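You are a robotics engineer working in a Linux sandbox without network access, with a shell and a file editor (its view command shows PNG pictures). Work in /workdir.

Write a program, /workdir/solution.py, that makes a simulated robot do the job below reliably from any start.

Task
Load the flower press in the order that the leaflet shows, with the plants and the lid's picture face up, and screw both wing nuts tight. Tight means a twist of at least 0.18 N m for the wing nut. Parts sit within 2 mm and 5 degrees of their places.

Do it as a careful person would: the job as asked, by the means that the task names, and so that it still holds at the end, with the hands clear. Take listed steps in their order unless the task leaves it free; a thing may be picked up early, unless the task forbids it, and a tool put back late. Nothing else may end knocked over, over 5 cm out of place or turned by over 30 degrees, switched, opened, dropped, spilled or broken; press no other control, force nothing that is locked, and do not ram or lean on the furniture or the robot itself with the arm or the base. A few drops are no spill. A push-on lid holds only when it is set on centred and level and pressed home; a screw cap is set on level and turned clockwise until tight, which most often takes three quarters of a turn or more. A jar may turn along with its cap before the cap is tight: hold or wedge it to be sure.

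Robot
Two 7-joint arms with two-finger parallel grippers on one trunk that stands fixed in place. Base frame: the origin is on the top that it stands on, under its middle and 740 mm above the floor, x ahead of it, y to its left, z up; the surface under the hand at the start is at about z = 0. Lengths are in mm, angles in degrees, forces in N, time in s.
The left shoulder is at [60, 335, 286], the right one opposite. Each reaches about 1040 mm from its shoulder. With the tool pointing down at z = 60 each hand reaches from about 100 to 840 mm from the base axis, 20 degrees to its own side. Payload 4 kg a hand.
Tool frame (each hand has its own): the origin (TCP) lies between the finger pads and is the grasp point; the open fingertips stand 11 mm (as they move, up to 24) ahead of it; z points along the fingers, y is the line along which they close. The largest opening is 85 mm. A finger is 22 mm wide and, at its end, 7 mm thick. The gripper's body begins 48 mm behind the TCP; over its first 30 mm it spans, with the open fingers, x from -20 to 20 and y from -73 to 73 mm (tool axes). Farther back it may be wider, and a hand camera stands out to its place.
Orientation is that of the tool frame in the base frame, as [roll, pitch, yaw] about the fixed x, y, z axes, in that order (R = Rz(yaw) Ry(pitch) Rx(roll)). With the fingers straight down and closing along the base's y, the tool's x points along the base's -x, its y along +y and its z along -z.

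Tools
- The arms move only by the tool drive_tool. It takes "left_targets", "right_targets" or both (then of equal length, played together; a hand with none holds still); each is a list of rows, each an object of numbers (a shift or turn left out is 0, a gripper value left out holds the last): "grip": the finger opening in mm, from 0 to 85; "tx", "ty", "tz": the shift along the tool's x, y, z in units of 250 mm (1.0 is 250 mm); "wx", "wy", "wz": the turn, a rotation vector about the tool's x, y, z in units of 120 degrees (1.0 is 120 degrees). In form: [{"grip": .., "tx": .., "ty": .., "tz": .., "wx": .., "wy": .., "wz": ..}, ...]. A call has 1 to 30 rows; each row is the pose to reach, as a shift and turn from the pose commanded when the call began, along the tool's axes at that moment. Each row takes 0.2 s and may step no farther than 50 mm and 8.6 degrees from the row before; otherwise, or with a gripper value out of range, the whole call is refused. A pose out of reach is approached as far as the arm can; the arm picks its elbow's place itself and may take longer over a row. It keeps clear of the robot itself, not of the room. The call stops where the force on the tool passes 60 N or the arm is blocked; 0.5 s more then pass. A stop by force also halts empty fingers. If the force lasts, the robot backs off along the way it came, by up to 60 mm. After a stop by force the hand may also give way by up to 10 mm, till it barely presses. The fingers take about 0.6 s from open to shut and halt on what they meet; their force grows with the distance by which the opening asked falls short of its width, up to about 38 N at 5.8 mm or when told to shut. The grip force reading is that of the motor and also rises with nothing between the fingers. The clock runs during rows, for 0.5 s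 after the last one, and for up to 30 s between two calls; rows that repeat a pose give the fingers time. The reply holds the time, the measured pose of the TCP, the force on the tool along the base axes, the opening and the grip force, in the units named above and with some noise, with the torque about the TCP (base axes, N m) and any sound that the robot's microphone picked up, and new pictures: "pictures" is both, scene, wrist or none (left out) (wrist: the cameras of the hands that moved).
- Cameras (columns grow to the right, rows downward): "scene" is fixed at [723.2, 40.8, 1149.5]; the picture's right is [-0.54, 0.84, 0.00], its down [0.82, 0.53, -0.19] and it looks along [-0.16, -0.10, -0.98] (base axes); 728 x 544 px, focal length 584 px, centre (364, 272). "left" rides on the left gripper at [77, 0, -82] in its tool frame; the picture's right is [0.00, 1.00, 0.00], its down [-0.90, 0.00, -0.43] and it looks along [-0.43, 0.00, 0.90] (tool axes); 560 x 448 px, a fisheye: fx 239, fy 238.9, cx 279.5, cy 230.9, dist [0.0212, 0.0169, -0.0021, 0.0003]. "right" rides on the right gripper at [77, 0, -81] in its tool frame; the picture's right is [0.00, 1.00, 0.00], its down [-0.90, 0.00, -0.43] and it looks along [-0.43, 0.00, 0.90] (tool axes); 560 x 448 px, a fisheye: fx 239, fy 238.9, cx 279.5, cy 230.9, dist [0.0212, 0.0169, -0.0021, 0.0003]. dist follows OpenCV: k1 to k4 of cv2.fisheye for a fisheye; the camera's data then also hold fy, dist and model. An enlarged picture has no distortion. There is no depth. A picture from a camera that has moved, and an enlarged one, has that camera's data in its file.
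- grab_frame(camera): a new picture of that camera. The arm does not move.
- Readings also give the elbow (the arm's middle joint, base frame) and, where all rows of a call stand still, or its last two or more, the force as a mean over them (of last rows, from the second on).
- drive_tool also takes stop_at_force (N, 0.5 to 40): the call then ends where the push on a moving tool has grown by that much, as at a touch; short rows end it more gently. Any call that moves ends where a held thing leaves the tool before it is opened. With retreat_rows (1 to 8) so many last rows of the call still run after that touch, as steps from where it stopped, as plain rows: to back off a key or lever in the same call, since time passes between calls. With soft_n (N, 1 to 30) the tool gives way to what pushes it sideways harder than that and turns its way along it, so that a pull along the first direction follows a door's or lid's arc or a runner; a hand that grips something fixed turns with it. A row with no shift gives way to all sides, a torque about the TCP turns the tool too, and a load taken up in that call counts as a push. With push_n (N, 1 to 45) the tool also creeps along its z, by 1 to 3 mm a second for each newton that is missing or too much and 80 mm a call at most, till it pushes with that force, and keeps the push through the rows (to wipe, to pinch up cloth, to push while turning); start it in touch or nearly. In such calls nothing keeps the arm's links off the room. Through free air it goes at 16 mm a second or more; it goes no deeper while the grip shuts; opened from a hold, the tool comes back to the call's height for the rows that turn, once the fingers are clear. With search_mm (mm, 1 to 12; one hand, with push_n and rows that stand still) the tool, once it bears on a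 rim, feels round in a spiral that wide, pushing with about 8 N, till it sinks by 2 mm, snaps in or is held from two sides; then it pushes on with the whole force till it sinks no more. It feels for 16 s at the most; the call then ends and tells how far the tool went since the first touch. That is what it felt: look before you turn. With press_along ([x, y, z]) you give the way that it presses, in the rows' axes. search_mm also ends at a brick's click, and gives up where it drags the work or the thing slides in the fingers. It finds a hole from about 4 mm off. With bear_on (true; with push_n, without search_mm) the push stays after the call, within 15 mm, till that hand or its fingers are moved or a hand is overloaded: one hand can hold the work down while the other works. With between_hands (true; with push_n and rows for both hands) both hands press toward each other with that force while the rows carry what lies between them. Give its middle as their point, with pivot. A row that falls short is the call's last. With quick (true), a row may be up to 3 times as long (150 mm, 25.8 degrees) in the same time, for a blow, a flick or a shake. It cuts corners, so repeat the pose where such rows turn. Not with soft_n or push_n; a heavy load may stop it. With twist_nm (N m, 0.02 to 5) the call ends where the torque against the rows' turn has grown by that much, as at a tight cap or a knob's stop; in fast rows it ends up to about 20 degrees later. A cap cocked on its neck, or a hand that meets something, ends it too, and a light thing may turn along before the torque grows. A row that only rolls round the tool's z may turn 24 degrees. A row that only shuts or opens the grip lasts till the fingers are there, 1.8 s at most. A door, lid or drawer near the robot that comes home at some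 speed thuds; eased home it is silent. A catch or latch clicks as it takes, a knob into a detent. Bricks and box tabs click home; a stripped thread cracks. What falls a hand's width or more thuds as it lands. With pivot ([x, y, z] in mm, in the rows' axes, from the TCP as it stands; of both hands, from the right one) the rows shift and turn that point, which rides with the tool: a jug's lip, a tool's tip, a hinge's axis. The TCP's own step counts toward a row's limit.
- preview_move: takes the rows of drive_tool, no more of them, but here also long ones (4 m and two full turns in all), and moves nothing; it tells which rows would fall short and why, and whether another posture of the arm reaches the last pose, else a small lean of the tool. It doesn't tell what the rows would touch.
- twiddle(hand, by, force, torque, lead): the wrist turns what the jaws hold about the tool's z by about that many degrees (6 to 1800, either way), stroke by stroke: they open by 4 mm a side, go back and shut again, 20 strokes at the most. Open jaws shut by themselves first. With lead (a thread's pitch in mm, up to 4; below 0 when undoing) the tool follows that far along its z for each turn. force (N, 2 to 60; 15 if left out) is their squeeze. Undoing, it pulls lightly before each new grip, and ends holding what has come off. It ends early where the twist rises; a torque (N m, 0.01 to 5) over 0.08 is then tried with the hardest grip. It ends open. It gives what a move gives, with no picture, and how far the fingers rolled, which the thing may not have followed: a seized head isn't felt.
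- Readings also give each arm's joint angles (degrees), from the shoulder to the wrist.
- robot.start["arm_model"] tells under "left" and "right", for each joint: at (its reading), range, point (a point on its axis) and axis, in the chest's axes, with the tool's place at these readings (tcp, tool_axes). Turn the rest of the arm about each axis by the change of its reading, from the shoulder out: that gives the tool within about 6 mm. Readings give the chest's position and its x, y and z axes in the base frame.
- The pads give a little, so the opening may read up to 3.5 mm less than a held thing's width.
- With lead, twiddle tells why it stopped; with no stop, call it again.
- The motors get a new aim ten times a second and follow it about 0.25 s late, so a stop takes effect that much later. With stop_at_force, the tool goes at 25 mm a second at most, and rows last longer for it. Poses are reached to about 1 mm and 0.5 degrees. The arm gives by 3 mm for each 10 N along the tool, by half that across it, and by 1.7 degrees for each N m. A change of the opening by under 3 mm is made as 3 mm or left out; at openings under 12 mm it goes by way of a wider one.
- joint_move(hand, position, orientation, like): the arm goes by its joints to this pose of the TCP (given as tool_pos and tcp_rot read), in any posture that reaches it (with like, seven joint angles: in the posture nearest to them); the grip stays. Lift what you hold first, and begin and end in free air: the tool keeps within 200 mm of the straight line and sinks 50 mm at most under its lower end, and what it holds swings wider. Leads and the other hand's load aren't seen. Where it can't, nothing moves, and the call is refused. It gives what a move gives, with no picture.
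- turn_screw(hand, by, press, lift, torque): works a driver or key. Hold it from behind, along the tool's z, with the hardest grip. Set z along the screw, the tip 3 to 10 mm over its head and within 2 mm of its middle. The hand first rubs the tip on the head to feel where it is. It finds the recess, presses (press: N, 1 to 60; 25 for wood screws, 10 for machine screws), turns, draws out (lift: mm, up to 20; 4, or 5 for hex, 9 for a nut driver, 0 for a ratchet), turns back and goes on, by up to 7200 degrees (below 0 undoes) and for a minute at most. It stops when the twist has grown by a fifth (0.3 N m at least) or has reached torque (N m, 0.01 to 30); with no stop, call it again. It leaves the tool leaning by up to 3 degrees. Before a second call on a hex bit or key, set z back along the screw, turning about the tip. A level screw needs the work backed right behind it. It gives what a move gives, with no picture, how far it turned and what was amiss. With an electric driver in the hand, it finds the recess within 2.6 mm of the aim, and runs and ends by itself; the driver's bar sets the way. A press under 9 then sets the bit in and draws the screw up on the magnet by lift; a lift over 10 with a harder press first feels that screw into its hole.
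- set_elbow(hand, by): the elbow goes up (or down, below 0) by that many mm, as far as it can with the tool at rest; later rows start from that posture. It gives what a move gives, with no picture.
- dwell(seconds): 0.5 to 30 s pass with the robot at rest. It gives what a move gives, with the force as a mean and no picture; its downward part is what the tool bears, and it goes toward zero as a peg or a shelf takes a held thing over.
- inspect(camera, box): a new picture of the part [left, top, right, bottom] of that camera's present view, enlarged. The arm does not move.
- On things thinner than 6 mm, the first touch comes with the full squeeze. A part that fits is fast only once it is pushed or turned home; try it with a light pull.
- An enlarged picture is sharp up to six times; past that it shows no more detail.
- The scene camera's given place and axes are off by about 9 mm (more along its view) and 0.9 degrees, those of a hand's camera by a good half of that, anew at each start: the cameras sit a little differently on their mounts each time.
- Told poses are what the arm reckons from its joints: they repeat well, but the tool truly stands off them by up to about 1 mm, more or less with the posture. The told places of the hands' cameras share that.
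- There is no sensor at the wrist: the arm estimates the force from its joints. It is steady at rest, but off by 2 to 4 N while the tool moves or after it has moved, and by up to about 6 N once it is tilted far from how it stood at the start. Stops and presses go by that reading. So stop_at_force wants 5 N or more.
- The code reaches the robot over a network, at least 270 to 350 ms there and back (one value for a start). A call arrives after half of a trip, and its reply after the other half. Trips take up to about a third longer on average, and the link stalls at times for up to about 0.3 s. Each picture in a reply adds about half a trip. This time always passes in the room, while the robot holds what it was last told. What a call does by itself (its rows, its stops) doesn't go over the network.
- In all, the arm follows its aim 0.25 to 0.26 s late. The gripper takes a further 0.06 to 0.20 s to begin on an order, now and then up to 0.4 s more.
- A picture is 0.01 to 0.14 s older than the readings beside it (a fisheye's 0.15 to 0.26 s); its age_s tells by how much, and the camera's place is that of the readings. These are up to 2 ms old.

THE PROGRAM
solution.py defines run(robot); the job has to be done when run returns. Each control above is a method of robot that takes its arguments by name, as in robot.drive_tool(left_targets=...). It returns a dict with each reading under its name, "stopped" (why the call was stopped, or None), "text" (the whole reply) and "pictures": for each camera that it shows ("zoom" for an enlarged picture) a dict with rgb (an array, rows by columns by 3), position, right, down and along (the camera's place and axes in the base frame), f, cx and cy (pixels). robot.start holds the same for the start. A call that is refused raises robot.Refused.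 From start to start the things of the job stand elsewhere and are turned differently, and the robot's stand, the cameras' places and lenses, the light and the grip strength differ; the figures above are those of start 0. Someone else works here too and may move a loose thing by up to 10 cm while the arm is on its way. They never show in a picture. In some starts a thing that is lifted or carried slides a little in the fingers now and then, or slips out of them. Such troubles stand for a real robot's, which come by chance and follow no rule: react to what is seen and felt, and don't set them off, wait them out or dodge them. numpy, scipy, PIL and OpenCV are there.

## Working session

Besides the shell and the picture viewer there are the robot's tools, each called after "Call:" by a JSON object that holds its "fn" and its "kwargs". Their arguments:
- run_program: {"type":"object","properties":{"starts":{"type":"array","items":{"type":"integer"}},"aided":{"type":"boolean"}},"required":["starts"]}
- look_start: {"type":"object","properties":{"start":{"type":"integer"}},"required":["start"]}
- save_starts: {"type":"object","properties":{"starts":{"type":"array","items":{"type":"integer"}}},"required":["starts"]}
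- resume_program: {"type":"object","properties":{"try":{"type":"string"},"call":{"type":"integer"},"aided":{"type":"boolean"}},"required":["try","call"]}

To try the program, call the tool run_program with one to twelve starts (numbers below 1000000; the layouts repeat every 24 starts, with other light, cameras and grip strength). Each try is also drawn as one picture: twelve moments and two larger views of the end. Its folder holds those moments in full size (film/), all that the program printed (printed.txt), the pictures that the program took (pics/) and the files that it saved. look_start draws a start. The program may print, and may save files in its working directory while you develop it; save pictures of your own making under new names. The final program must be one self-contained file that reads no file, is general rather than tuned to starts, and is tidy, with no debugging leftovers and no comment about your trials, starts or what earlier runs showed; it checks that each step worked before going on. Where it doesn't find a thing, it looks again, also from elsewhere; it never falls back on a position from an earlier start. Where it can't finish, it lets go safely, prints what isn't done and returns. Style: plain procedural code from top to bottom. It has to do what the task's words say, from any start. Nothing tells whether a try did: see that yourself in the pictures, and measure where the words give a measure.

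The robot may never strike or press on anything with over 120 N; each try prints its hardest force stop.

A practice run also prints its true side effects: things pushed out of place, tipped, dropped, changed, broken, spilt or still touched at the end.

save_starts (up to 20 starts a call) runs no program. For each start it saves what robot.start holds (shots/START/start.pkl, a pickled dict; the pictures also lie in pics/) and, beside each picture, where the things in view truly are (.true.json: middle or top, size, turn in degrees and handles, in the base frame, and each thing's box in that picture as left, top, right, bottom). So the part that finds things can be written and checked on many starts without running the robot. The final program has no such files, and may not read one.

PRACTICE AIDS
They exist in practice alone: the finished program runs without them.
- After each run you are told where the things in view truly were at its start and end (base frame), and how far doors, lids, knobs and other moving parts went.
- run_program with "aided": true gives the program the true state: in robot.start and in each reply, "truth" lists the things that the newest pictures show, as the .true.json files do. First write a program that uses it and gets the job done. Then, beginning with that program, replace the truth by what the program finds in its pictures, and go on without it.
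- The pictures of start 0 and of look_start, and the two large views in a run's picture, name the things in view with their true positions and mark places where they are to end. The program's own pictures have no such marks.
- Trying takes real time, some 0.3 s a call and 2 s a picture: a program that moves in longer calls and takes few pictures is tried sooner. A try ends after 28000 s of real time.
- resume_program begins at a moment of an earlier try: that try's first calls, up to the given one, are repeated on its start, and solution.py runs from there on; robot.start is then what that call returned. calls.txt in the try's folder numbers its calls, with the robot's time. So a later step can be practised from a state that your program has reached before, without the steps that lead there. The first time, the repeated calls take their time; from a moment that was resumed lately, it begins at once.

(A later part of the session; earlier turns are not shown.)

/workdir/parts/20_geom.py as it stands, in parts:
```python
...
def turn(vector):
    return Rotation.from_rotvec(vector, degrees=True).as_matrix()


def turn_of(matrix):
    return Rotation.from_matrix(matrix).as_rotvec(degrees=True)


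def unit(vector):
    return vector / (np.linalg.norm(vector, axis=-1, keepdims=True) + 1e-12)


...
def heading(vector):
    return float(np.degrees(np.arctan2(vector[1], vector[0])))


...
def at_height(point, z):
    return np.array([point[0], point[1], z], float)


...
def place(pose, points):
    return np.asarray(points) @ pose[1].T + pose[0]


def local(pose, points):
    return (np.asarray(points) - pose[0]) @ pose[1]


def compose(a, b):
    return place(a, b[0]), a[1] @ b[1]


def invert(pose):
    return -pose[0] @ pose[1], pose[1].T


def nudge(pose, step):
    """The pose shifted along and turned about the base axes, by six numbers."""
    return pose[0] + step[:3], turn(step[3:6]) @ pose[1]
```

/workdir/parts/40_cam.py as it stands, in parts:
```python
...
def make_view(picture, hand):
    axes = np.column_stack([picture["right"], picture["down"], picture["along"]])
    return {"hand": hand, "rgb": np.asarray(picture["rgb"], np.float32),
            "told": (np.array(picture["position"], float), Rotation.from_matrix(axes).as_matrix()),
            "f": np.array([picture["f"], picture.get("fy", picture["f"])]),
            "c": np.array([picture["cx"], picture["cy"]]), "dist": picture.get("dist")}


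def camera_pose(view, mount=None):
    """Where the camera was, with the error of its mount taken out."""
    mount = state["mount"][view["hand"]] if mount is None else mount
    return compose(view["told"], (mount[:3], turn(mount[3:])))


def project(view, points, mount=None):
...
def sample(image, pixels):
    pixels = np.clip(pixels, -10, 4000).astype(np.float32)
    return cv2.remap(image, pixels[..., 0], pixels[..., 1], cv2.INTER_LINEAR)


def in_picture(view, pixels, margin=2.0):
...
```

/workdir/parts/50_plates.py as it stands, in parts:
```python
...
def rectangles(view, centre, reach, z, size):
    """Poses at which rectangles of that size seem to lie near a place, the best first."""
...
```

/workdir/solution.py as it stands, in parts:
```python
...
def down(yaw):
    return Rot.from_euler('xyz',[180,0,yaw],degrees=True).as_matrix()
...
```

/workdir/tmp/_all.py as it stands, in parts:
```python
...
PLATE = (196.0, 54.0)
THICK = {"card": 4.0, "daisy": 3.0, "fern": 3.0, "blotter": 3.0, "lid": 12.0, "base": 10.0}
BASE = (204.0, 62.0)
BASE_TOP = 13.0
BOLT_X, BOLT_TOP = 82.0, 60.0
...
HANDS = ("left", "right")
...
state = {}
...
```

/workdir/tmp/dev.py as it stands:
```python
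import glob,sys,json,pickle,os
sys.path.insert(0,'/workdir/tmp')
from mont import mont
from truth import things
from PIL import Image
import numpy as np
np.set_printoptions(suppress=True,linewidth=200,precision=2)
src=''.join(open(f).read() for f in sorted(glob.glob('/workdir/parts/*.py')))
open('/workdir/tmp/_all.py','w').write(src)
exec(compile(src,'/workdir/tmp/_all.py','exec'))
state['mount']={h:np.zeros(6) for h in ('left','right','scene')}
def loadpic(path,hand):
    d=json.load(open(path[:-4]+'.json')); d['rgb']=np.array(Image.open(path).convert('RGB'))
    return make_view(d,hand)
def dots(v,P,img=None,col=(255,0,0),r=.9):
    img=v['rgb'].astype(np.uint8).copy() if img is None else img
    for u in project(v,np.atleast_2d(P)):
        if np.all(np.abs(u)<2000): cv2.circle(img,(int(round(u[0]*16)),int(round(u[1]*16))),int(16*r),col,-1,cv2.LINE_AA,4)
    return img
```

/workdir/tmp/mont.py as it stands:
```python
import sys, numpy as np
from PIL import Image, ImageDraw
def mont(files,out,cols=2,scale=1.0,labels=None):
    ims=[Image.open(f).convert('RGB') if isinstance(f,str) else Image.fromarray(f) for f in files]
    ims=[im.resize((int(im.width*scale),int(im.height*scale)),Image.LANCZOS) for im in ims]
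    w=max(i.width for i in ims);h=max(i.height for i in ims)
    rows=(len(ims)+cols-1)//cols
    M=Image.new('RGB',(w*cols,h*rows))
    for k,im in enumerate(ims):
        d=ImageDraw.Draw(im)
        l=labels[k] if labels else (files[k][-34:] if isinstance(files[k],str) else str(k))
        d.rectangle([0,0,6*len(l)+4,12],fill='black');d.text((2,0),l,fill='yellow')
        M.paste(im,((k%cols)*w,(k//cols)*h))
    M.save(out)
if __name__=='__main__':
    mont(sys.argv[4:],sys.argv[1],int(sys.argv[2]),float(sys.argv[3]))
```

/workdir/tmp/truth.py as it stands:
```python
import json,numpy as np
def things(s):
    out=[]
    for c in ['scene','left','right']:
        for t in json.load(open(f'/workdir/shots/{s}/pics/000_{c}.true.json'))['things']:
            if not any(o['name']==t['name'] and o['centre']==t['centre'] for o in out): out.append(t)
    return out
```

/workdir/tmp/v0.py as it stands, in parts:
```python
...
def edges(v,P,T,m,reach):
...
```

```bash
cd /workdir; cat > parts/30_motion.py <<'E'

# ---------------------------------------------------------------- moving

def note(reply):
    """Keep the readings of a reply."""
    for hand in HANDS:
        if hand + "_tool_pos" in reply:
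            state["pose"][hand] = (np.array(reply[hand + "_tool_pos"], float), Rotation.from_euler(
                "xyz", reply[hand + "_tcp_rot"], degrees=True).as_matrix())
            state["width"][hand] = reply[hand + "_gripper_width"]
            state["force"][hand] = np.array(reply[hand + "_force"], float)
            state["joints"][hand] = np.array(reply[hand + "_joint angles"], float)
    return reply


def pose_gap(a, b):
    return float(np.linalg.norm(a[0] - b[0])), float(np.linalg.norm(turn_of(a[1].T @ b[1])))


def row_to(start, pose):
    shift, spin = local(start, pose[0]) / 250, turn_of(start[1].T @ pose[1]) / 120
    return dict(zip(("tx", "ty", "tz", "wx", "wy", "wz"), map(float, (*shift, *spin))))


def between(a, b, step):
    """Evenly spaced poses from a to b, none farther from the last than a row may go."""
    spin = turn_of(a[1].T @ b[1])
    count = int(max(1, np.ceil(np.linalg.norm(b[0] - a[0]) / step), np.ceil(np.linalg.norm(spin) / 8.0)))
    return [(a[0] + (b[0] - a[0]) * k / count, a[1] @ turn(spin * k / count)) for k in range(1, count + 1)]


def move(hand, *poses, grip=None, step=40.0, **options):
    """Drive through the poses in straight lines. Tells whether the last one was reached."""
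    path = [state["aim"][hand]]
    for pose in poses:
        path += between(path[-1], pose, step)
    path = path[1:]
    while path:
        start, count = state["aim"][hand], 1
        while count < min(len(path), 30) and pose_gap(start, path[count])[1] < 100:
            count += 1
        part, path = path[:count], path[count:]
        rows = [row_to(start, pose) for pose in part]
        if grip is not None:
            rows = [dict(row, grip=float(grip)) for row in rows]
        reply = note(state["robot"].drive_tool(**{hand + "_targets": rows}, **options))
        shift, spin = pose_gap(state["pose"][hand], part[-1])
        if reply["stopped"] or shift > 9 or spin > 4:
            state["aim"][hand] = state["pose"][hand]
            return False
        state["aim"][hand] = part[-1]
    return True


def settle(hand, pose, tolerance=0.5, tries=4):
    """Go to a pose and correct what the readings show to be left over."""
    reached = move(hand, pose, pose)
    for _ in range(tries):
        now, aim = state["pose"][hand], state["aim"][hand]
        shift, spin = pose_gap(now, pose)
        if not reached or (shift < tolerance and spin < 0.6 * tolerance):
            break
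        better = nudge(aim, 0.7 * np.r_[pose[0] - now[0], turn_of(pose[1] @ now[1].T)])
        reached = move(hand, better, better)
    return reached


def set_grip(hand, opening):
    note(state["robot"].drive_tool(**{hand + "_targets": [{"grip": float(opening)}] * 2}))
    return state["width"][hand]


def tip_reach(opening):
    """How far the fingertips stand ahead of the TCP at an opening."""
    return np.sqrt(57.15 ** 2 - (opening / 2 - 5.5) ** 2) - 32.6


def raised(pose, by):
    return pose[0] + by * Z, pose[1]

E
cat > parts/45_look.py <<'E'

def look(hand):
    view = make_view(state["robot"].grab_frame(camera=hand)["pictures"][hand], hand)
    return dict(view, width=state["width"].get(hand))


def lens_now(hand):
    """A view without a picture of where the hand's camera is now."""
    return dict(state["lens"][hand], told=compose(state["pose"][hand], state["seat"][hand]))


def zoom(hand, point, radius):
    """An enlarged picture of the given radius round a point."""
    lens = lens_now(hand)
    half = max(radius * lens["f"][0] / np.linalg.norm(point - camera_pose(lens)[0]), 32)
    size = np.array(lens["rgb"].shape[1::-1])
    half = min(half, size[1] / 2 - 1)
    middle = np.clip(project(lens, point), half, size - half)
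    box = [int(round(value)) for value in (*(middle - half), *(middle + half))]
    view = make_view(state["robot"].inspect(camera=hand, box=box)["pictures"]["zoom"], hand)
    return dict(view, width=state["width"][hand])


def tool_pose(view):
    return compose(view["told"], invert(state["seat"][view["hand"]]))


def behind_gripper(view, points):
    """Which points the hand's own fingers and body hide from its camera."""
    hidden = np.zeros(points.shape[:-1], bool)
    if view.get("width") is None:
        return hidden
    tool = tool_pose(view)
    eye, points = local(tool, camera_pose(view)[0]), local(tool, points)
    half, tip = view["width"] / 2, tip_reach(view["width"])
    for plane in (20, 13, 6, 0, -6, -13, -20):
        share = (plane - eye[0]) / np.minimum(points[..., 0] - eye[0], -1e-6)
        y = np.abs(eye[1] + share * (points[..., 1] - eye[1]))
        z = eye[2] + share * (points[..., 2] - eye[2])
        inner = 3 + (half - 5) * (z + 52) / (tip + 12)
        solid = (z < tip - 34) & (y < half + 36) & ((y > inner) | (z < -50))
        if abs(plane) < 15:
            solid |= (z < tip + 2) & (y > half - 1.5) & (y < half + 15)
        hidden |= solid & (share < 1)
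    return hidden


def find_edges(view, points, tangents, reach):
    """The strongest edge across each point of an outline that runs anticlockwise round something bright."""
    pixels = project(view, points)
    along = unit(project(view, points + 0.1 * tangents) - pixels)
    across = np.column_stack([-along[:, 1], along[:, 0]])
    scale = view["f"][0] / np.linalg.norm(points - camera_pose(view)[0], axis=1)
    span = np.maximum(reach * scale, 2.0)
    offsets = np.linspace(-1, 1, 41) * span[:, None]
    line = pixels[:, None] + offsets[..., None] * across[:, None]
    change = sum(sample(view["rgb"], line + (shift * along - 0.9 * across)[:, None])
                 - sample(view["rgb"], line + (shift * along + 0.9 * across)[:, None]) for shift in (-1.5, 0, 1.5)) / 3
    strength = np.linalg.norm(change, axis=2) * np.where(change.sum(axis=2) > 0, 1.0, 0.5)
    rows, best = np.arange(len(points)), np.argmax(strength[:, 1:-1], axis=1) + 1
    before, peak, after = strength[rows, best - 1], strength[rows, best], strength[rows, best + 1]
    offset = offsets[rows, best] + span / 40 * np.clip((before - after) / np.minimum(before - 2 * peak + after, -1e-6), -1, 1)
    visible = in_picture(view, pixels, span + 3) & ~behind_gripper(view, points)
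    good = visible & (peak > 8) & (peak >= before) & (peak >= after)
    return pixels + offset[:, None] * across, across, scale, visible, good


def plate_outline(kind, eye):
    """Points and tangents of a plate's silhouette as seen from eye; the origin is the middle of its top."""
    size = BASE if kind == "base" else PLATE
    points, tangents = [], []
    for outward, half, length, gap in ((X, size[0], size[1], 1.5), (Y, size[1], size[0], 3.0)):
        for normal in (outward, -outward):
            tangent = np.cross(Z, normal)
            runs = np.arange(9 - length / 2, length / 2 - 8.9, gap)
            depth = THICK[kind] if eye @ normal > half / 2 else 0.0
            points.append(normal * half / 2 + runs[:, None] * tangent - depth * Z)
            tangents.append(np.tile(tangent, (len(runs), 1)))
    return np.vstack(points), np.vstack(tangents)


def outline_edges(view, pose, kind, reach):
    points, tangents = plate_outline(kind, local(pose, camera_pose(view)[0]))
    pixels, across, scale, visible, good = find_edges(view, place(pose, points), tangents @ pose[1].T, reach)
    return {"view": view, "points": points[good], "pixels": pixels[good], "across": across[good],
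            "scale": scale[good], "visible": int(visible.sum())}


def misfit(edges, pose, swell, mount=None):
    """Pixel distances of found edges from the model; bright things look larger by swell."""
    model = project(edges["view"], place(pose, edges["points"]), mount)
    return ((model - edges["pixels"]) * edges["across"]).sum(axis=1) + swell


def fit_plate(views, pose, kind, reaches=(6, 3, 1.5, 0.8), tilt=5.0, height=10.0):
    """Fit a plate's outline to pictures. Gives its pose and the share of the outline that was found."""
    spread = np.array([30, 30, height, tilt, tilt, 20, 0.15])
    step = np.zeros(7)
    for reach in reaches:
        found = [outline_edges(view, nudge(pose, step), kind, reach) for view in views]
        if sum(len(edges["points"]) for edges in found) < 25:
            return pose, 0.0

        def residuals(x):
            errors = np.concatenate([misfit(edges, nudge(pose, x), x[6]) for edges in found])
            return np.r_[np.arcsinh(errors / 0.5), x / spread]

        step = least_squares(residuals, step, loss="soft_l1", x_scale=np.minimum(spread, 1), max_nfev=25).x
    pose = nudge(pose, step)
    close = sum(np.sum(np.abs(misfit(edges, pose, step[6])) < np.maximum(0.8, 0.3 * edges["scale"])) for edges in found)
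    return pose, close / max(sum(edges["visible"] for edges in found), 1)

E
cat > parts/60_calib.py <<'E'

# ---------------------------------------------------------------- calibrating

def solve_mount(views, poses):
    """The error of the camera's mount that makes several pictures of the bare base agree."""
    found = [outline_edges(view, pose, "base", 1.0) for view, pose in zip(views, poses)]
    middle = at_height(np.mean([pose[0] for pose in poses], axis=0), BASE_TOP)

    def base_at(x):
        return middle + [x[6], x[7], 0], turn((heading(poses[0][1][:, 0]) + x[8]) * Z)

    def residuals(x):
        return np.concatenate([misfit(edges, base_at(x), x[9], x[:6]) for edges in found] + [x[9:] / 0.5])

    result = least_squares(residuals, np.zeros(10), loss="soft_l1", f_scale=0.3)
    worst = max(np.median(np.abs(misfit(edges, base_at(result.x), result.x[9], result.x[:6]))) for edges in found)
    return result.x[:6], base_at(result.x), worst


def base_in(view, near, reach):
    """The bare base in one picture, or None."""
    for position, axes, _ in rectangles(view, near[0], reach, BASE_TOP, BASE):
        if axes[:, 0] @ near[1][:, 0] < 0:
            axes = axes @ turn(180 * Z)
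        pose, support = fit_plate([view], (position, axes), "base", (10, 6, 3, 1.5), tilt=1.0)
        if support > 0.75:
            return pose
    return None


def calibrate(hand, base):
    views, poses = [], []
    for yaw, z in ((180, 200), (180, 100), (90, 100), (0, 100), (0, 200), (90, 200)):
        move(hand, (at_height(base[0], z) - 25 * down(yaw)[:, 0], down(yaw)))
        note(state["robot"].dwell(seconds=0.5))
        view = look(hand)
        pose = base_in(view, base, 120)
        if pose is not None:
            views.append(view)
            poses.append(pose)
    mount, base, worst = solve_mount(views, poses)
    state["mount"][hand] = mount
    say("cal", hand, len(views), mount, base[0], heading(base[1][:, 0]), worst)
    return base


def begin(robot):
    state.clear()
    state.update(robot=robot, pose={}, width={}, force={}, joints={}, lens={}, seat={},
                 mount={name: np.zeros(6) for name in (*HANDS, "scene")})
    note(robot.start)
    state["aim"] = dict(state["pose"])
    for hand in HANDS:
        state["lens"][hand] = make_view(robot.start["pictures"][hand], hand)
        state["seat"][hand] = compose(invert(state["pose"][hand]), state["lens"][hand]["told"])

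E
cat > tmp/shim.py <<'E'

# ---- dev shim
import pickle, traceback
np.set_printoptions(suppress=True, linewidth=200, precision=2)
_LOG = []
_KEEP = []
def say(*a):
    a = [round(float(x), 2) if isinstance(x, (float, np.floating)) else x for x in a]
    _LOG.append('[%d %.0fs] ' % (_N[0], _N[1]) + ' '.join(str(x) for x in a))
_N = [0, 0.0]
def keep(tag, *things):
    def small(t):
        if isinstance(t, dict) and 'rgb' in t:
            return dict(t, rgb=cv2.imencode('.png', t['rgb'].astype(np.uint8))[1])
        if isinstance(t, list): return [small(u) for u in t]
        return t
    _KEEP.append((tag, _N[0], {h: m.copy() for h, m in state['mount'].items()}, [small(t) for t in things]))
class _Spy:
    def __init__(s, r): s._r = r; s.start = r.start; s.Refused = r.Refused
    def __getattr__(s, name):
        f = getattr(s._r, name)
        def g(**kw):
            r = f(**kw); _N[0] += 1
            if 'time_s' in r: _N[1] = r['time_s']
            if 'truth' in r: state['truth'] = r['truth']
            if 'left_tool_pos' in r:
                hs = [h for h in HANDS if h + '_targets' in kw or kw.get('hand') == h] or HANDS
                extra = {k: v for k, v in kw.items() if not k.endswith('_targets')}
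                for h in hs:
                    _LOG.append('   #%d %s %s %s %s F%s M%s w%s/%s %s %s' % (_N[0], name[:5], h[0], r[h + '_tool_pos'], r[h + '_tcp_rot'], r[h + '_force'], r[h + '_moment'], r[h + '_gripper_width'], r[h + '_finger_force'], extra or '', r['stopped'] or ''))
                odd = [l for l in r['text'].split('\n') if not l.startswith(('left_', 'right_', 'chest', 'time_s', 'left joints allow', 'right joints allow'))]
                if odd: _LOG.append('   TEXT ' + ' | '.join(odd))
            return r
        return g
_run = run
def run(robot):
    try:
        _run(_Spy(robot))
    except Exception:
        _LOG.append(traceback.format_exc()); print(traceback.format_exc()[-600:])
    open('log.txt', 'w').write('\n'.join(_LOG) + '\n')
    pickle.dump((state.get('seat'), _KEEP), open('keep.pkl', 'wb'))
E
cat >> tmp/dev.py <<'E'
def say(*a): print(*[round(float(x),2) if isinstance(x,(float,np.floating)) else x for x in a])
def keep(*a): pass
def load(run):
    d=sorted(glob.glob(f'/workdir/runs/{run}*'))[-1] if not run.startswith('/') else run
    seat,K=pickle.load(open(d+'/keep.pkl','rb')); state['seat']=seat
    return K
def big(t):
    if isinstance(t,dict) and 'rgb' in t: return dict(t,rgb=cv2.imdecode(t['rgb'],1).astype(np.float32))
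    if isinstance(t,list): return [big(u) for u in t]
    return t
def use(k):
    state['mount']=k[2]; return [big(t) for t in k[3]]
def u8(v): return np.clip(v['rgb'] if isinstance(v,dict) else v,0,255).astype(np.uint8)
E
cat > mk.sh <<'E'
#!/bin/bash
# mk.sh [experiment.py]: dev build
cd /workdir; cat parts/*.py $1 tmp/shim.py > solution.py; python3 -m pyflakes solution.py 2>/dev/null | head; python3 -c "import ast;ast.parse(open('solution.py').read())"
E
chmod +x mk.sh
cat > tmp/e1.py <<'E'
def true(name):
    T=state['robot'].start['truth']; T=T['things'] if isinstance(T,dict) else T
    return [t for t in T if t['name']==name]
def run(robot):
    begin(robot)
    b=true('flower press base')[0]
    base=(at_height(b['centre'],13),turn(b['yaw']*Z))
    h='right'
    move('left',(np.array([450,380,200.]),down(180)))
    base=calibrate(h,base)
    yaw=heading(base[1][:,0])
    for name,kind,top,grip in (('corrugated card','card',13,51),('daisy sheet','daisy',17,48)):
        t=[t for t in true(name) if t['centre'][1]<0][0]
        pose=(at_height(t['centre'],18+THICK[kind]),turn(t['yaw']*Z))
        move(h,(at_height(pose[0],110),down(t['yaw'])),grip=66)
        move(h,(at_height(pose[0],80),down(t['yaw'])))
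        robot.dwell(seconds=0.5)
        v=look(h); pose,sup=fit_plate([v],pose,kind); say(kind,pose[0],turn_of(pose[1]),sup); keep('hover',v,pose)
        R=down(heading(pose[1][:,0]))
        g=(at_height(pose[0],18-3+tip_reach(54)),R)
        settle(h,raised(g,15)); move(h,g,g,step=8)
        set_grip(h,grip)
        v=look(h); keep('grip',v,pose)
        move(h,raised(g,50),step=15)
        held=compose(invert(g),pose)
        R=down(yaw)
        B=[place(base,[s*BOLT_X,0,BOLT_TOP-BASE_TOP]) for s in (1,-1)]
        for k in (1,0):
            move(h,(at_height(B[k],92)-R[:,0]*77+R[:,1]*45,R)); note(robot.dwell(seconds=.5))
            keep('bolt',zoom(h,B[k],15),B[k])
        now=compose(state['pose'][h],held)
        vs=[look(h),zoom(h,place(now,[75,0,0]),38),zoom(h,place(now,[-80,0,0]),38)]
        for sub in (vs[:1],vs[1:]):
            p,sup=fit_plate(sub,now,kind,(3,1.5,.8)); q=compose(invert(tool_pose(vs[0])),p); say('held',q[0],turn_of(q[1]@turn(180*X)),sup)
        keep('held',vs,p)
        held=q
        goal=compose((at_height(base[0],60+THICK[kind]+3),base[1]),invert(held))
        settle(h,raised(goal,5)); settle(h,goal,.4); say('goal',goal[0],state['pose'][h][0])
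        keep('thru',zoom(h,B[0],15),B[0])
        a=state['aim'][h]
        move(h,raised(a,-12),step=3,stop_at_force=6)
        v=look(h); keep('in',v,p)
        move(h,raised(a,top+4-63),step=5,stop_at_force=6)
        set_grip(h,64)
        move(h,raised(a,30))
        keep('done',look(h),p)
    # fingertip heights
    for w in (85,54,34,13):
        move(h,(np.array([570,-90,40.]),down(90)),grip=w)
        move(h,(np.array([570,-90,tip_reach(w)+4]),down(90)),step=10)
        move(h,(np.array([570,-90,tip_reach(w)-6]),down(90)),step=1,stop_at_force=5)
        note(robot.dwell(seconds=.5)); say('touch',w,tip_reach(w),state['pose'][h][0],state['force'][h])
    move(h,(np.array([570,-90,100.]),down(90)))
E
./mk.sh tmp/e1.py
```

```text
(no output)
```

Call:
{"fn": "run_program", "kwargs": {"starts": [0], "aided": true}}

```text
start 0: the program ran to its end; ended at 142 s after 105 calls; force stops 0; side effects: none; picture: runs/007_start0/film.png
truly, at the start (base frame, mm): flower press base middle [468.0, -55.0, 30.0], turned 116.0 degrees; corrugated card middle [422.0, -333.0, 20.0], turned 97.0 degrees; daisy sheet middle [585.0, -314.0, 20.0], turned 97.0 degrees; blotter middle [340.0, -342.0, 20.0], turned 97.0 degrees; corrugated card middle [585.0, 234.0, 20.0], turned 86.0 degrees; fern sheet middle [421.0, 244.0, 20.0], turned 86.0 degrees; blotter middle [503.0, 239.0, 20.0], turned 86.0 degrees; corrugated card middle [503.0, -323.0, 20.0], turned 97.0 degrees; press lid middle [284.0, 298.0, 18.0], turned 139.0 degrees; brass washer middle [562.0, -450.0, 20.0], turned 97.0 degrees; brass washer middle [556.0, 369.0, 20.0], turned 86.0 degrees; wing nut middle [489.0, -480.0, 16.0], turned 7.0 degrees; wing nut middle [400.0, 372.0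, 15.0], turned -31.0 degrees; daisy sheet board middle [465.0, -355.0, 11.0], turned 97.0 degrees; fern sheet board middle [464.0, 269.0, 11.0], turned 86.0 degrees; flower press leaflet middle [162.0, -49.0, 133.0], turned 91.0 degrees
truly, at the end (base frame, mm): flower press base middle [466.0, -56.0, 30.0], turned 115.0 degrees; corrugated card middle [474.0, -53.0, 16.0], turned 88.0 degrees; daisy sheet middle [477.0, -51.0, 20.0], turned 84.0 degrees; blotter middle [340.0, -342.0, 20.0], turned 97.0 degrees; corrugated card middle [585.0, 234.0, 20.0], turned 86.0 degrees; fern sheet middle [421.0, 244.0, 20.0], turned 86.0 degrees; blotter middle [503.0, 239.0, 20.0], turned 86.0 degrees; corrugated card middle [503.0, -323.0, 20.0], turned 97.0 degrees; press lid middle [284.0, 298.0, 18.0], turned 139.0 degrees; brass washer middle [562.0, -450.0, 20.0], turned 97.0 degrees; brass washer middle [556.0, 369.0, 20.0], turned 86.0 degrees; wing nut middle [487.0, -480.0, 15.0], turned 7.0 degrees; wing nut middle [400.0, 372.0, 15.0], turned -31.0 degrees; fern sheet board middle [464.0, 269.0, 11.0], turned 86.0 degrees; daisy sheet board middle [465.0, -355.0, 11.0], turned 97.0 degrees; flower press leaflet middle [162.0, -49.0, 133.0], turned 91.0 degrees
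```

```bash
cd /workdir; cat runs/007*/log.txt | grep -v ' dwell ' | cut -c1-190 | sed 's/, /,/g' | awk 'NR>7'
```

```text
[19 29s] cal right 6 [ 22.    -5.42  -5.82   0.01 -10.18  22.13] [467.36 -53.95  13.  ] 91.78 0.5
   #20 drive r [421.8,-333.2,110.2] [-179.8,-0.1,96.8] F[0.4,-1.8,-0.6] M[0.43,0.08,0.12] w66.3/0.1  
   #21 drive r [421.6,-332.7,79.8] [-179.7,0.0,96.8] F[-0.2,-1.2,-0.4] M[0.21,-0.14,0.11] w66.3/0.1  
[23 34s] card [ 418.8  -330.44   18.85] [-3.11  4.65 99.52] 0.2
   #24 drive r [418.5,-330.8,50.4] [-179.9,0.0,99.6] F[0.4,0.0,0.9] M[0.06,0.17,-0.04] w66.3/0.0  
   #25 drive r [418.8,-330.4,35.4] [-179.9,0.0,99.5] F[0.1,0.0,0.1] M[0.11,-0.16,0.06] w66.3/0.0  
   #26 drive r [418.9,-330.5,35.8] [-179.9,0.0,99.5] F[0.0,0.0,0.3] M[0.08,-0.14,0.09] w54.9/17.4  
   #28 drive r [419.2,-331.3,85.9] [-180.0,0.0,99.5] F[1.1,-0.4,-1.8] M[0.12,0.15,-0.07] w54.9/17.1  
   #29 drive r [517.4,-211.5,92.2] [-179.8,-0.1,91.7] F[-0.5,-1.9,-1.1] M[0.25,-0.19,-0.01] w54.9/17.4  
   #32 drive r [512.4,-47.9,91.5] [180.0,0.2,91.7] F[0.1,-1.3,-1.4] M[0.17,-0.07,-0.07] w54.9/17.2  
[37 48s] held [-0.07 -0.74 11.18] [-0.67 -6.36  1.24] 0.18
[37 48s] held [ 0.46  0.05 16.41] [ 1.37 -4.74  0.13] 0.0
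   #38 drive r [466.8,-56.5,88.3] [178.5,-4.7,91.8] F[1.5,-1.0,-1.2] M[0.13,0.21,-0.04] w54.9/17.1  
   #39 drive r [467.1,-55.2,87.8] [178.5,-4.7,91.8] F[1.5,-1.4,-1.0] M[0.26,0.11,-0.08] w54.9/17.2  
   #40 drive r [466.7,-55.7,88.5] [178.5,-4.7,92.3] F[0.9,-0.7,-1.1] M[0.25,0.06,-0.04] w54.9/16.6  
   #41 drive r [467.1,-56.5,88.6] [178.9,-4.8,91.9] F[1.0,-0.2,-1.1] M[0.3,0.1,0.14] w54.9/17.5  
   #42 drive r [467.6,-54.9,88.6] [178.9,-4.8,91.9] F[0.7,-0.3,-1.2] M[0.22,0.08,-0.01] w54.9/17.1  
   #43 drive r [467.1,-56.5,83.4] [178.9,-4.8,91.9] F[0.9,-0.1,-1.1] M[0.1,0.1,-0.02] w54.9/17.3  
   #44 drive r [466.8,-55.5,83.8] [178.2,-4.6,92.0] F[1.0,-0.3,-1.9] M[0.15,0.13,0.09] w54.9/17.4  
   #45 drive r [466.7,-55.5,83.3] [178.9,-4.8,91.9] F[0.7,0.0,-2.0] M[0.1,0.09,0.12] w54.9/16.7  
   #46 drive r [467.2,-56.4,83.4] [178.9,-4.8,91.9] F[0.5,0.1,-2.1] M[0.0,0.11,0.17] w54.9/17.3  
   #47 drive r [467.4,-55.7,83.1] [178.2,-4.6,92.0] F[0.9,-0.1,-2.0] M[0.2,0.03,0.02] w54.9/17.0  
[47 63s] goal [466.98 -55.78  83.31] [467.4 -55.7  83.1]
   #49 drive r [467.1,-55.4,70.5] [178.3,-4.6,92.0] F[0.8,0.3,-1.6] M[0.11,0.03,0.04] w54.9/17.1 {'stop_at_force': 6} 
   #51 drive r [467.7,-55.7,37.1] [178.2,-4.6,92.0] F[0.1,-0.1,-0.8] M[0.11,-0.06,0.13] w54.3/17.3 {'stop_at_force': 6} 
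   #52 drive r [467.7,-55.8,37.2] [178.2,-4.6,92.0] F[0.2,-0.3,-1.0] M[0.15,-0.06,0.14] w64.7/0.0  
   #53 drive r [466.8,-55.8,112.9] [178.2,-4.7,92.0] F[0.2,-1.6,-1.1] M[0.26,0.04,-0.04] w64.7/0.1  
   #55 drive r [585.1,-313.2,110.7] [-179.9,0.1,96.7] F[0.3,-0.6,-0.4] M[0.06,-0.02,-0.02] w64.7/0.0  
   #56 drive r [585.5,-314.5,80.3] [-179.9,0.0,96.7] F[0.4,-0.8,-0.2] M[0.13,-0.14,-0.04] w64.7/0.0  
[58 78s] daisy [ 583.26 -309.78   17.96] [-1.57  3.24 97.55] 0.22
   #59 drive r [583.8,-310.7,51.1] [179.9,0.1,97.5] F[0.1,-1.7,-1.0] M[0.23,-0.14,0.01] w64.7/0.1  
   #60 drive r [583.2,-309.7,49.9] [179.9,0.1,97.5] F[0.0,-1.5,-0.8] M[0.22,-0.05,0.0] w64.7/0.0  
   #61 drive r [583.8,-310.5,35.9] [179.9,0.1,97.5] F[0.8,-1.1,-1.0] M[0.23,0.13,0.02] w64.7/0.0  
   #62 drive r [583.1,-310.3,35.6] [179.9,0.0,97.5] F[0.7,-0.5,-1.0] M[0.14,0.17,0.11] w54.1/31.8  
   #64 drive r [583.8,-310.8,86.1] [179.9,0.0,97.5] F[0.1,0.5,-0.7] M[0.02,-0.09,-0.15] w54.1/32.2  
   #65 drive r [516.4,-212.1,92.2] [179.8,0.2,91.8] F[0.0,-0.1,-1.6] M[0.09,-0.18,0.04] w54.1/31.3  
   #68 drive r [513.3,-48.0,92.0] [-179.9,0.2,91.8] F[0.9,-1.4,-2.0] M[0.22,-0.11,-0.05] w54.1/31.4  
[73 93s] held [ 0.99  0.4  16.74] [ 1.12 -5.84 -1.72] 0.12
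[73 93s] held [ 0.28  0.23 17.02] [ 1.35 -2.91  0.1 ] 0.0
   #74 drive r [467.0,-56.0,88.1] [178.8,-2.8,91.8] F[1.5,-0.5,-0.8] M[0.12,0.26,0.02] w54.1/32.1  
   #75 drive r [466.8,-55.1,88.7] [178.3,-3.0,91.9] F[1.2,-0.8,-1.3] M[0.18,0.16,0.08] w54.1/31.2  
   #76 drive r [467.1,-54.9,87.4] [178.8,-2.8,91.9] F[1.3,-0.9,-1.6] M[0.19,0.24,0.06] w54.1/32.3  
   #77 drive r [467.2,-54.9,87.6] [178.8,-2.8,91.9] F[1.3,-1.0,-1.7] M[0.2,0.24,0.07] w54.1/31.6  
   #78 drive r [466.9,-55.3,88.8] [178.4,-3.0,91.9] F[0.9,-0.9,-1.3] M[0.18,0.02,-0.06] w54.1/31.6  
   #79 drive r [467.7,-55.6,83.2] [178.6,-3.0,91.9] F[0.1,-0.4,-0.4] M[0.16,0.01,0.11] w54.1/31.4  
   #80 drive r [466.9,-54.9,83.3] [178.6,-3.0,91.9] F[0.2,-0.4,-0.7] M[0.07,0.04,-0.01] w54.1/31.9  
   #81 drive r [466.9,-55.0,83.3] [178.6,-3.0,91.9] F[0.2,-0.2,-0.6] M[0.04,0.02,-0.02] w54.1/32.0  
[81 105s] goal [466.77 -55.12  82.98] [466.9 -55.   83.3]
   #83 drive r [466.2,-55.2,70.1] [178.6,-2.9,91.9] F[0.6,-0.3,-1.3] M[0.09,-0.02,0.11] w54.1/31.5 {'stop_at_force': 6} 
   #85 drive r [466.5,-55.5,40.6] [178.6,-2.9,91.9] F[0.3,0.3,0.2] M[0.05,-0.2,0.1] w54.1/31.7 {'stop_at_force': 6} 
   #86 drive r [466.5,-55.6,40.9] [178.6,-2.9,91.9] F[0.3,0.3,0.4] M[0.06,-0.19,0.1] w63.7/0.0  
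   #87 drive r [466.7,-55.2,112.0] [178.7,-2.8,91.9] F[0.4,-1.2,-1.0] M[0.36,0.1,0.15] w63.7/0.1  
   #89 drive r [569.9,-90.5,40.5] [179.9,-0.1,90.2] F[0.2,-0.9,-1.8] M[0.16,-0.13,0.11] w85.3/0.0  
   #90 drive r [570.9,-87.9,20.0] [-179.8,-0.2,90.2] F[-0.5,0.5,7.1] M[0.29,0.2,-0.06] w86.3/2.6  
   #91 drive r [572.6,-87.2,17.7] [-179.8,-0.3,90.1] F[1.5,-1.4,0.8] M[0.25,0.0,-0.1] w85.5/0.2 {'stop_at_force': 5} stopped in row 6 (right hand): the force on the tool changed by a
   TEXT stopped in row 6 (right hand): the force on the tool changed by as much as was asked; the commanded pose now lies on the row's line,as far along as the tool got
[92 121s] touch 85 10.96 [572.  -87.1  18.1] [ 1.5 -0.9  1.6]
   #93 drive r [568.7,-90.3,39.5] [179.9,0.0,90.1] F[0.2,-0.7,-1.2] M[0.2,0.01,-0.16] w54.3/0.0  
   #94 drive r [568.8,-90.1,23.4] [179.9,0.0,90.1] F[0.5,-0.7,-1.5] M[0.27,0.04,0.08] w54.3/0.1  
   #95 drive r [569.4,-90.2,20.2] [-180.0,0.0,90.1] F[-0.1,-0.4,-0.1] M[0.11,0.06,-0.11] w54.3/0.4 {'stop_at_force': 5} stopped in row 8 (right hand): the force on the tool changed b
   TEXT stopped in row 8 (right hand): the force on the tool changed by as much as was asked; the commanded pose now lies on the row's line,as far along as the tool got
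[96 128s] touch 54 20.35 [569.4 -90.1  20.2] [-0.3 -0.5 -0.5]
   #97 drive r [569.4,-89.7,39.2] [179.9,0.0,90.1] F[0.2,-1.3,-0.5] M[0.22,0.05,0.05] w34.3/0.0  
   #98 drive r [569.3,-90.2,26.8] [179.9,0.0,90.1] F[-0.3,-1.3,-0.1] M[0.34,-0.13,0.06] w34.3/0.1  
   #99 drive r [570.2,-89.9,23.2] [-180.0,0.0,90.1] F[-0.9,-1.2,1.0] M[0.28,-0.17,0.08] w34.3/0.4 {'stop_at_force': 5} stopped in row 8 (right hand): the force on the tool changed by
   TEXT stopped in row 8 (right hand): the force on the tool changed by as much as was asked; the commanded pose now lies on the row's line,as far along as the tool got
[100 134s] touch 34 23.38 [570.3 -89.9  23.2] [-0.8 -1.1  0.6]
   #101 drive r [570.1,-90.1,39.7] [179.9,0.0,89.6] F[-0.4,-0.5,-0.4] M[0.01,-0.19,0.0] w13.5/0.1  
   #102 drive r [569.2,-90.5,28.1] [180.0,0.0,89.6] F[-0.5,-0.3,-0.3] M[0.16,-0.22,0.06] w13.5/0.0  
   #103 drive r [569.6,-90.2,24.6] [180.0,0.0,89.6] F[-0.5,-0.6,-0.1] M[0.2,-0.19,0.02] w13.5/0.2 {'stop_at_force': 5} stopped in row 9 (right hand): the force on the tool changed by
   TEXT stopped in row 9 (right hand): the force on the tool changed by as much as was asked; the commanded pose now lies on the row's line,as far along as the tool got
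[104 141s] touch 13 24.54 [569.7 -90.1  24.6] [-0.2 -0.5 -0.5]
   #105 drive r [569.9,-90.1,99.6] [-180.0,0.0,90.1] F[0.1,-0.4,-3.0] M[0.09,0.08,0.04] w13.5/0.1  
```

```bash
cd /workdir; cat > tmp/e2.py <<'E'
def run(robot):
    begin(robot)
    h='right'
    move('left',(np.array([450,380,200.]),down(180)))
    P=(np.array([468,-55,100.]),down(116))
    def rep(tag,goal):
        n=state['pose'][h]; say(tag,n[0]-goal[0],turn_of(n[1]@goal[1].T),state['joints'][h])
    move(h,P,P); rep('first',P)
    for k in range(1,13):
        g=(P[0]+.25*k*X,P[1]); move(h,g); rep('x %.2f'%(.25*k),g)
    for k in range(3):
        move(h,raised(P,20)); move(h,P,P); rep('again',P)
    for k in range(1,7):
        g=(P[0]+.25*k*X,P[1]); move(h,raised(g,10),g,g); rep('hop x %.2f'%(.25*k),g)
    for k in range(1,7):
        g=raised(P,-2*k); move(h,g); rep('down',g)
    for k in range(3):
        note(robot.dwell(seconds=2)); rep('dwell',g)
    for k in range(3):
        move(h,g,g,g); rep('still',g)
    for k in range(1,7):
        g=(P[0],turn(.25*k*Z)@P[1]); move(h,g); rep('yaw',g)
E
./mk.sh tmp/e2.py
```

```text
(no output)
```

Call:
{"fn": "run_program", "kwargs": {"starts": [0]}}

```text
start 0: the program ran to its end; ended at 58 s after 44 calls; force stops 0; side effects: none; picture: runs/008_start0/film.png
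truly, at the start (base frame, mm): flower press base middle [468.0, -55.0, 30.0], turned 116.0 degrees; corrugated card middle [422.0, -333.0, 20.0], turned 97.0 degrees; daisy sheet middle [585.0, -314.0, 20.0], turned 97.0 degrees; blotter middle [340.0, -342.0, 20.0], turned 97.0 degrees; corrugated card middle [585.0, 234.0, 20.0], turned 86.0 degrees; fern sheet middle [421.0, 244.0, 20.0], turned 86.0 degrees; blotter middle [503.0, 239.0, 20.0], turned 86.0 degrees; corrugated card middle [503.0, -323.0, 20.0], turned 97.0 degrees; press lid middle [284.0, 298.0, 18.0], turned 139.0 degrees; brass washer middle [562.0, -450.0, 20.0], turned 97.0 degrees; brass washer middle [556.0, 369.0, 20.0], turned 86.0 degrees; wing nut middle [489.0, -480.0, 16.0], turned 7.0 degrees; wing nut middle [400.0, 372.0, 15.0], turned -31.0 degrees; daisy sheet board middle [465.0, -355.0, 11.0], turned 97.0 degrees; fern sheet board middle [464.0, 269.0, 11.0], turned 86.0 degrees; flower press leaflet middle [162.0, -49.0, 133.0], turned 91.0 degrees
truly, at the end (base frame, mm): flower press base middle [468.0, -55.0, 30.0], turned 116.0 degrees; corrugated card middle [422.0, -333.0, 20.0], turned 97.0 degrees; daisy sheet middle [585.0, -314.0, 20.0], turned 97.0 degrees; blotter middle [340.0, -342.0, 20.0], turned 97.0 degrees; corrugated card middle [585.0, 234.0, 20.0], turned 86.0 degrees; fern sheet middle [421.0, 244.0, 20.0], turned 86.0 degrees; blotter middle [503.0, 239.0, 20.0], turned 86.0 degrees; corrugated card middle [503.0, -323.0, 20.0], turned 97.0 degrees; press lid middle [284.0, 298.0, 18.0], turned 139.0 degrees; brass washer middle [562.0, -450.0, 20.0], turned 97.0 degrees; brass washer middle [556.0, 369.0, 20.0], turned 86.0 degrees; wing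 nut middle [489.0, -480.0, 16.0], turned 7.0 degrees; wing nut middle [400.0, 372.0, 15.0], turned -31.0 degrees; fern sheet board middle [464.0, 269.0, 11.0], turned 86.0 degrees; flower press leaflet middle [162.0, -49.0, 133.0], turned 91.0 degrees; daisy sheet board middle [465.0, -355.0, 11.0], turned 97.0 degrees
```

```bash
cd /workdir; cat runs/008*/log.txt | grep '^\[' | cut -d' ' -f3- | tr -s ' '
```

```text
first [0.4 0.2 0.1] [0. 0.22 0.1 ] [ 14.5 42.3 -31.5 92.8 26.1 52.5 60.5]
x 0.25 [0.25 0. 0.4 ] [0.09 0.27 0.1 ] [ 14.4 42.3 -31.6 92.9 26.1 52.5 60.6]
x 0.50 [ 0. -0.1 0.3] [0.09 0.27 0.1 ] [ 14.4 42.3 -31.6 92.9 26.1 52.5 60.6]
x 0.75 [-0.25 -0.1 0.3 ] [0.09 0.27 0.1 ] [ 14.4 42.3 -31.6 92.9 26.1 52.5 60.6]
x 1.00 [-0.5 0. 0.3] [0.09 0.27 0.1 ] [ 14.4 42.3 -31.6 92.9 26.1 52.5 60.6]
x 1.25 [ 0.75 -0.5 0.1 ] [0.09 0.27 0.1 ] [ 14.3 42.4 -31.6 92.7 26.1 52.6 60.7]
x 1.50 [ 0.4 -0.4 0.2] [0.09 0.27 0.1 ] [ 14.4 42.4 -31.6 92.7 26.1 52.6 60.7]
x 1.75 [ 0.15 -0.4 0.2 ] [0.09 0.27 0.1 ] [ 14.4 42.4 -31.6 92.7 26.1 52.6 60.7]
x 2.00 [-0.1 -0.5 0.1] [0.09 0.27 0.1 ] [ 14.4 42.4 -31.6 92.7 26.1 52.6 60.7]
x 2.25 [-0.35 -0.5 0.1 ] [0.09 0.27 0.1 ] [ 14.4 42.4 -31.6 92.7 26.1 52.6 60.7]
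x 2.50 [0.1 0.2 0.4] [0.09 0.27 0.1 ] [ 14.4 42.5 -31.6 92.4 26.1 52.7 60.8]
x 2.75 [-0.25 0.2 0.3 ] [0.09 0.27 0.1 ] [ 14.4 42.5 -31.6 92.5 26.1 52.7 60.8]
x 3.00 [-0.5 0.2 0.3] [0.09 0.27 0.1 ] [ 14.4 42.5 -31.6 92.5 26.1 52.7 60.8]
again [ 0.2 0.1 -0.2] [0.09 0.27 0.1 ] [ 14.5 42.3 -31.5 93. 26.1 52.4 60.5]
again [ 0. 0.4 -0.1] [0. 0.22 0.1 ] [ 14.6 42.3 -31.5 92.9 26.1 52.4 60.5]
again [ 0.2 -0.3 -0.1] [0. 0.22 0.1 ] [ 14.5 42.3 -31.5 93. 26.1 52.4 60.6]
hop x 0.25 [-0.85 -0.4 -0.1 ] [0.09 0.27 0.1 ] [ 14.5 42.2 -31.5 93.1 26.1 52.3 60.6]
hop x 0.50 [ 0. -0.6 0.1] [0.09 0.27 0.1 ] [ 14.5 42.3 -31.5 92.9 26. 52.4 60.7]
hop x 0.75 [ 0.05 -0.8 -0.4 ] [0.09 0.27 0.1 ] [ 14.5 42.3 -31.4 92.9 26.1 52.4 60.7]
hop x 1.00 [ 0.4 -0.3 -0.2] [0. 0.22 0.1 ] [ 14.5 42.4 -31.4 92.8 26. 52.5 60.7]
hop x 1.25 [-0.05 -0.6 -0.1 ] [0. 0.22 0.1 ] [ 14.5 42.3 -31.4 92.9 26. 52.4 60.7]
hop x 1.50 [-0.5 -0.3 0.1] [0. 0.22 0.1 ] [ 14.5 42.3 -31.4 92.8 26. 52.5 60.7]
down [-0.6 0. 0. ] [0.09 0.27 0.1 ] [ 14.6 42.4 -31.3 93.2 26.1 52.1 60.5]
down [-0.4 0.1 -0.1] [0.09 0.27 0.1 ] [ 14.7 42.6 -31.2 93.3 26.2 51.8 60.4]
down [-0.5 0.2 0.1] [0.09 0.27 0.1 ] [ 14.7 42.7 -31.1 93.4 26.3 51.5 60.3]
down [-0.6 0.1 0. ] [0.09 0.27 0.1 ] [ 14.8 42.9 -31. 93.5 26.4 51.3 60.2]
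down [-0.7 -0.1 -0.1] [0.09 0.27 0.1 ] [ 14.9 43.1 -30.9 93.6 26.6 51. 60.1]
down [-0.6 0.1 0.1] [0.09 0.27 0.1 ] [ 14.9 43.2 -30.8 93.7 26.7 50.7 60. ]
dwell [-0.6 0.1 0.2] [0.09 0.27 0.1 ] [ 14.9 43.2 -30.8 93.7 26.7 50.7 60. ]
dwell [-0.6 0.1 0.2] [0.09 0.27 0.1 ] [ 14.9 43.2 -30.8 93.7 26.7 50.7 60. ]
dwell [-0.6 0.1 0.2] [0.09 0.27 0.1 ] [ 14.9 43.2 -30.8 93.7 26.7 50.7 60. ]
still [-0.6 0.1 0.2] [0.09 0.27 0.1 ] [ 14.9 43.2 -30.8 93.7 26.7 50.7 60. ]
still [-0.6 0.1 0.2] [0.09 0.27 0.1 ] [ 14.9 43.2 -30.8 93.7 26.7 50.7 60. ]
still [-0.6 0.1 0.2] [0.09 0.27 0.1 ] [ 14.9 43.2 -30.8 93.7 26.7 50.7 60. ]
yaw [-0.8 0. 0.3] [ 0.14 0.18 -0.15] [ 14.5 42.1 -31.4 93.2 26. 52.2 60.5]
yaw [-0.9 0. -0.1] [ 0.09 0.27 -0.4 ] [ 14.6 42.2 -31.4 93.2 26. 52.2 60.6]
yaw [-0.4 0.3 0. ] [ 0.09 0.27 -0.15] [ 14.5 42.3 -31.5 93. 26.1 52.4 61. ]
yaw [-0.3 0.4 0.2] [ 0.09 0.27 -0.4 ] [ 14.5 42.3 -31.5 93. 26.1 52.4 61. ]
yaw [-0.3 0.3 0.2] [ 0.09 0.27 -0.05] [ 14.4 42.3 -31.7 93. 26.2 52.4 61.4]
yaw [-0.3 0.4 0.1] [ 0.09 0.27 -0.4 ] [ 14.4 42.3 -31.6 93. 26.2 52.4 61.4]
```

```bash
cd /workdir; python3 - <<'E'
s=open('parts/60_calib.py').read()
s=s.replace("""    for yaw, z in ((180, 200), (180, 100), (90, 100), (0, 100), (0, 200), (90, 200)):
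        move(hand, (at_height(base[0], z) - 25 * down(yaw)[:, 0], down(yaw)))
""","""    for yaw, x, y, z in ((180, 30, 0, 190), (180, 30, 0, 90), (90, 0, -40, 90), (0, -40, 0, 90),
                         (90, 100, -40, 130), (90, -90, -40, 130)):
        move(hand, (at_height(base[0], z) + [x, y, 0], down(yaw)))
""")
open('parts/60_calib.py','w').write(s)
s=open('tmp/e1.py').read()
s=s[:s.index('    # fingertip')]
open('tmp/e1.py','w').write(s)
E
./mk.sh tmp/e1.py
```

```text
(no output)
```

Call:
{"fn": "run_program", "kwargs": {"starts": [0], "aided": true}}

```text
start 0: the program ran to its end; ended at 111 s after 86 calls; force stops 0; side effects: none; picture: runs/009_start0/film.png
truly, at the start (base frame, mm): flower press base middle [468.0, -55.0, 30.0], turned 116.0 degrees; corrugated card middle [422.0, -333.0, 20.0], turned 97.0 degrees; daisy sheet middle [585.0, -314.0, 20.0], turned 97.0 degrees; blotter middle [340.0, -342.0, 20.0], turned 97.0 degrees; corrugated card middle [585.0, 234.0, 20.0], turned 86.0 degrees; fern sheet middle [421.0, 244.0, 20.0], turned 86.0 degrees; blotter middle [503.0, 239.0, 20.0], turned 86.0 degrees; corrugated card middle [503.0, -323.0, 20.0], turned 97.0 degrees; press lid middle [284.0, 298.0, 18.0], turned 139.0 degrees; brass washer middle [562.0, -450.0, 20.0], turned 97.0 degrees; brass washer middle [556.0, 369.0, 20.0], turned 86.0 degrees; wing nut middle [489.0, -480.0, 16.0], turned 7.0 degrees; wing nut middle [400.0, 372.0, 15.0], turned -31.0 degrees; daisy sheet board middle [465.0, -355.0, 11.0], turned 97.0 degrees; fern sheet board middle [464.0, 269.0, 11.0], turned 86.0 degrees; flower press leaflet middle [162.0, -49.0, 133.0], turned 91.0 degrees
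truly, at the end (base frame, mm): flower press base middle [468.0, -55.0, 30.0], turned 116.0 degrees; corrugated card middle [468.0, -56.0, 16.0], turned 115.0 degrees; daisy sheet middle [468.0, -55.0, 20.0], turned 116.0 degrees; blotter middle [340.0, -342.0, 20.0], turned 97.0 degrees; corrugated card middle [585.0, 234.0, 20.0], turned 86.0 degrees; fern sheet middle [421.0, 244.0, 20.0], turned 86.0 degrees; blotter middle [503.0, 239.0, 20.0], turned 86.0 degrees; corrugated card middle [503.0, -323.0, 20.0], turned 97.0 degrees; press lid middle [284.0, 298.0, 18.0], turned 139.0 degrees; brass washer middle [562.0, -450.0, 20.0], turned 97.0 degrees; brass washer middle [556.0, 369.0, 20.0], turned 86.0 degrees; wing nut middle [487.0, -480.0, 15.0], turned 7.0 degrees; wing nut middle [400.0, 372.0, 15.0], turned -31.0 degrees; fern sheet board middle [464.0, 269.0, 11.0], turned 86.0 degrees; flower press leaflet middle [162.0, -49.0, 133.0], turned 91.0 degrees; daisy sheet board middle [465.0, -355.0, 11.0], turned 97.0 degrees
```

```bash
cd /workdir; cat runs/009*/log.txt | grep -E '^\[|stop' | cut -c1-190 | sed 's/, /,/g'; cat > tmp/t2.py <<'E'
from dev import *
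K=load('009'); ims=[]
for k in K[:8]:
    a=use(k)
    if k[0]=='held':
        for v in a[0]:
            P,T=plate_outline('card',local(a[1],camera_pose(v)[0])); P=place(a[1],P); hid=behind_gripper(v,P)
            ims.append(dots(v,P[hid],dots(v,P[~hid]),(0,0,255)))
    elif k[0] in('bolt','thru'): ims.append(dots(a[0],a[1]))
    elif k[0]!='hover': ims.append(u8(a[0]))
mont(ims,'tmp/m.png',3,.9)
E
python3 tmp/t2.py
```

```text
[19 31s] cal right 5 [-2.99 -8.89 -7.01  0.08 -0.09  0.5 ] [467.16 -54.37  13.  ] 115.69 0.45
[23 36s] card [ 420.96 -332.03   20.43] [-0.08 -0.05 96.28] 1.0
[37 50s] held [ 0.27 -0.52 14.33] [0.71 0.08 0.2 ] 0.79
[37 50s] held [ 0.17 -0.21 14.77] [ 0.37 -0.23  0.24] 0.88
[44 61s] goal [467.36 -54.53  81.77] [466.9 -54.7  81.5]
   #46 drive r [466.9,-54.9,69.0] [179.3,-0.1,115.6] F[-0.9,0.4,-1.4] M[-0.02,-0.33,-0.09] w54.1/17.8 {'stop_at_force': 6} 
   #48 drive r [467.0,-55.0,35.1] [179.3,-0.1,115.5] F[0.5,-0.1,-1.1] M[0.24,0.06,0.19] w54.1/17.3 {'stop_at_force': 6} 
[55 75s] daisy [ 584.1  -312.93   19.69] [ 0.04  0.15 96.27] 1.0
[69 88s] held [ 0.3  -0.61 15.53] [-0.76 -0.15 -0.08] 0.97
[69 88s] held [ 0.11 -0.21 15.44] [ 0.36 -0.26 -0.13] 1.0
[79 103s] goal [467.33 -54.48  81.44] [467.8 -54.7  82.3]
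   #81 drive r [467.9,-54.8,70.0] [179.8,-0.2,115.3] F[0.9,0.0,-0.8] M[0.17,0.15,0.09] w54.1/28.7 {'stop_at_force': 6} 
   #83 drive r [467.8,-54.7,39.6] [179.6,-0.3,115.6] F[1.4,0.4,-1.3] M[0.02,0.07,-0.05] w54.1/28.1 {'stop_at_force': 6} 
```

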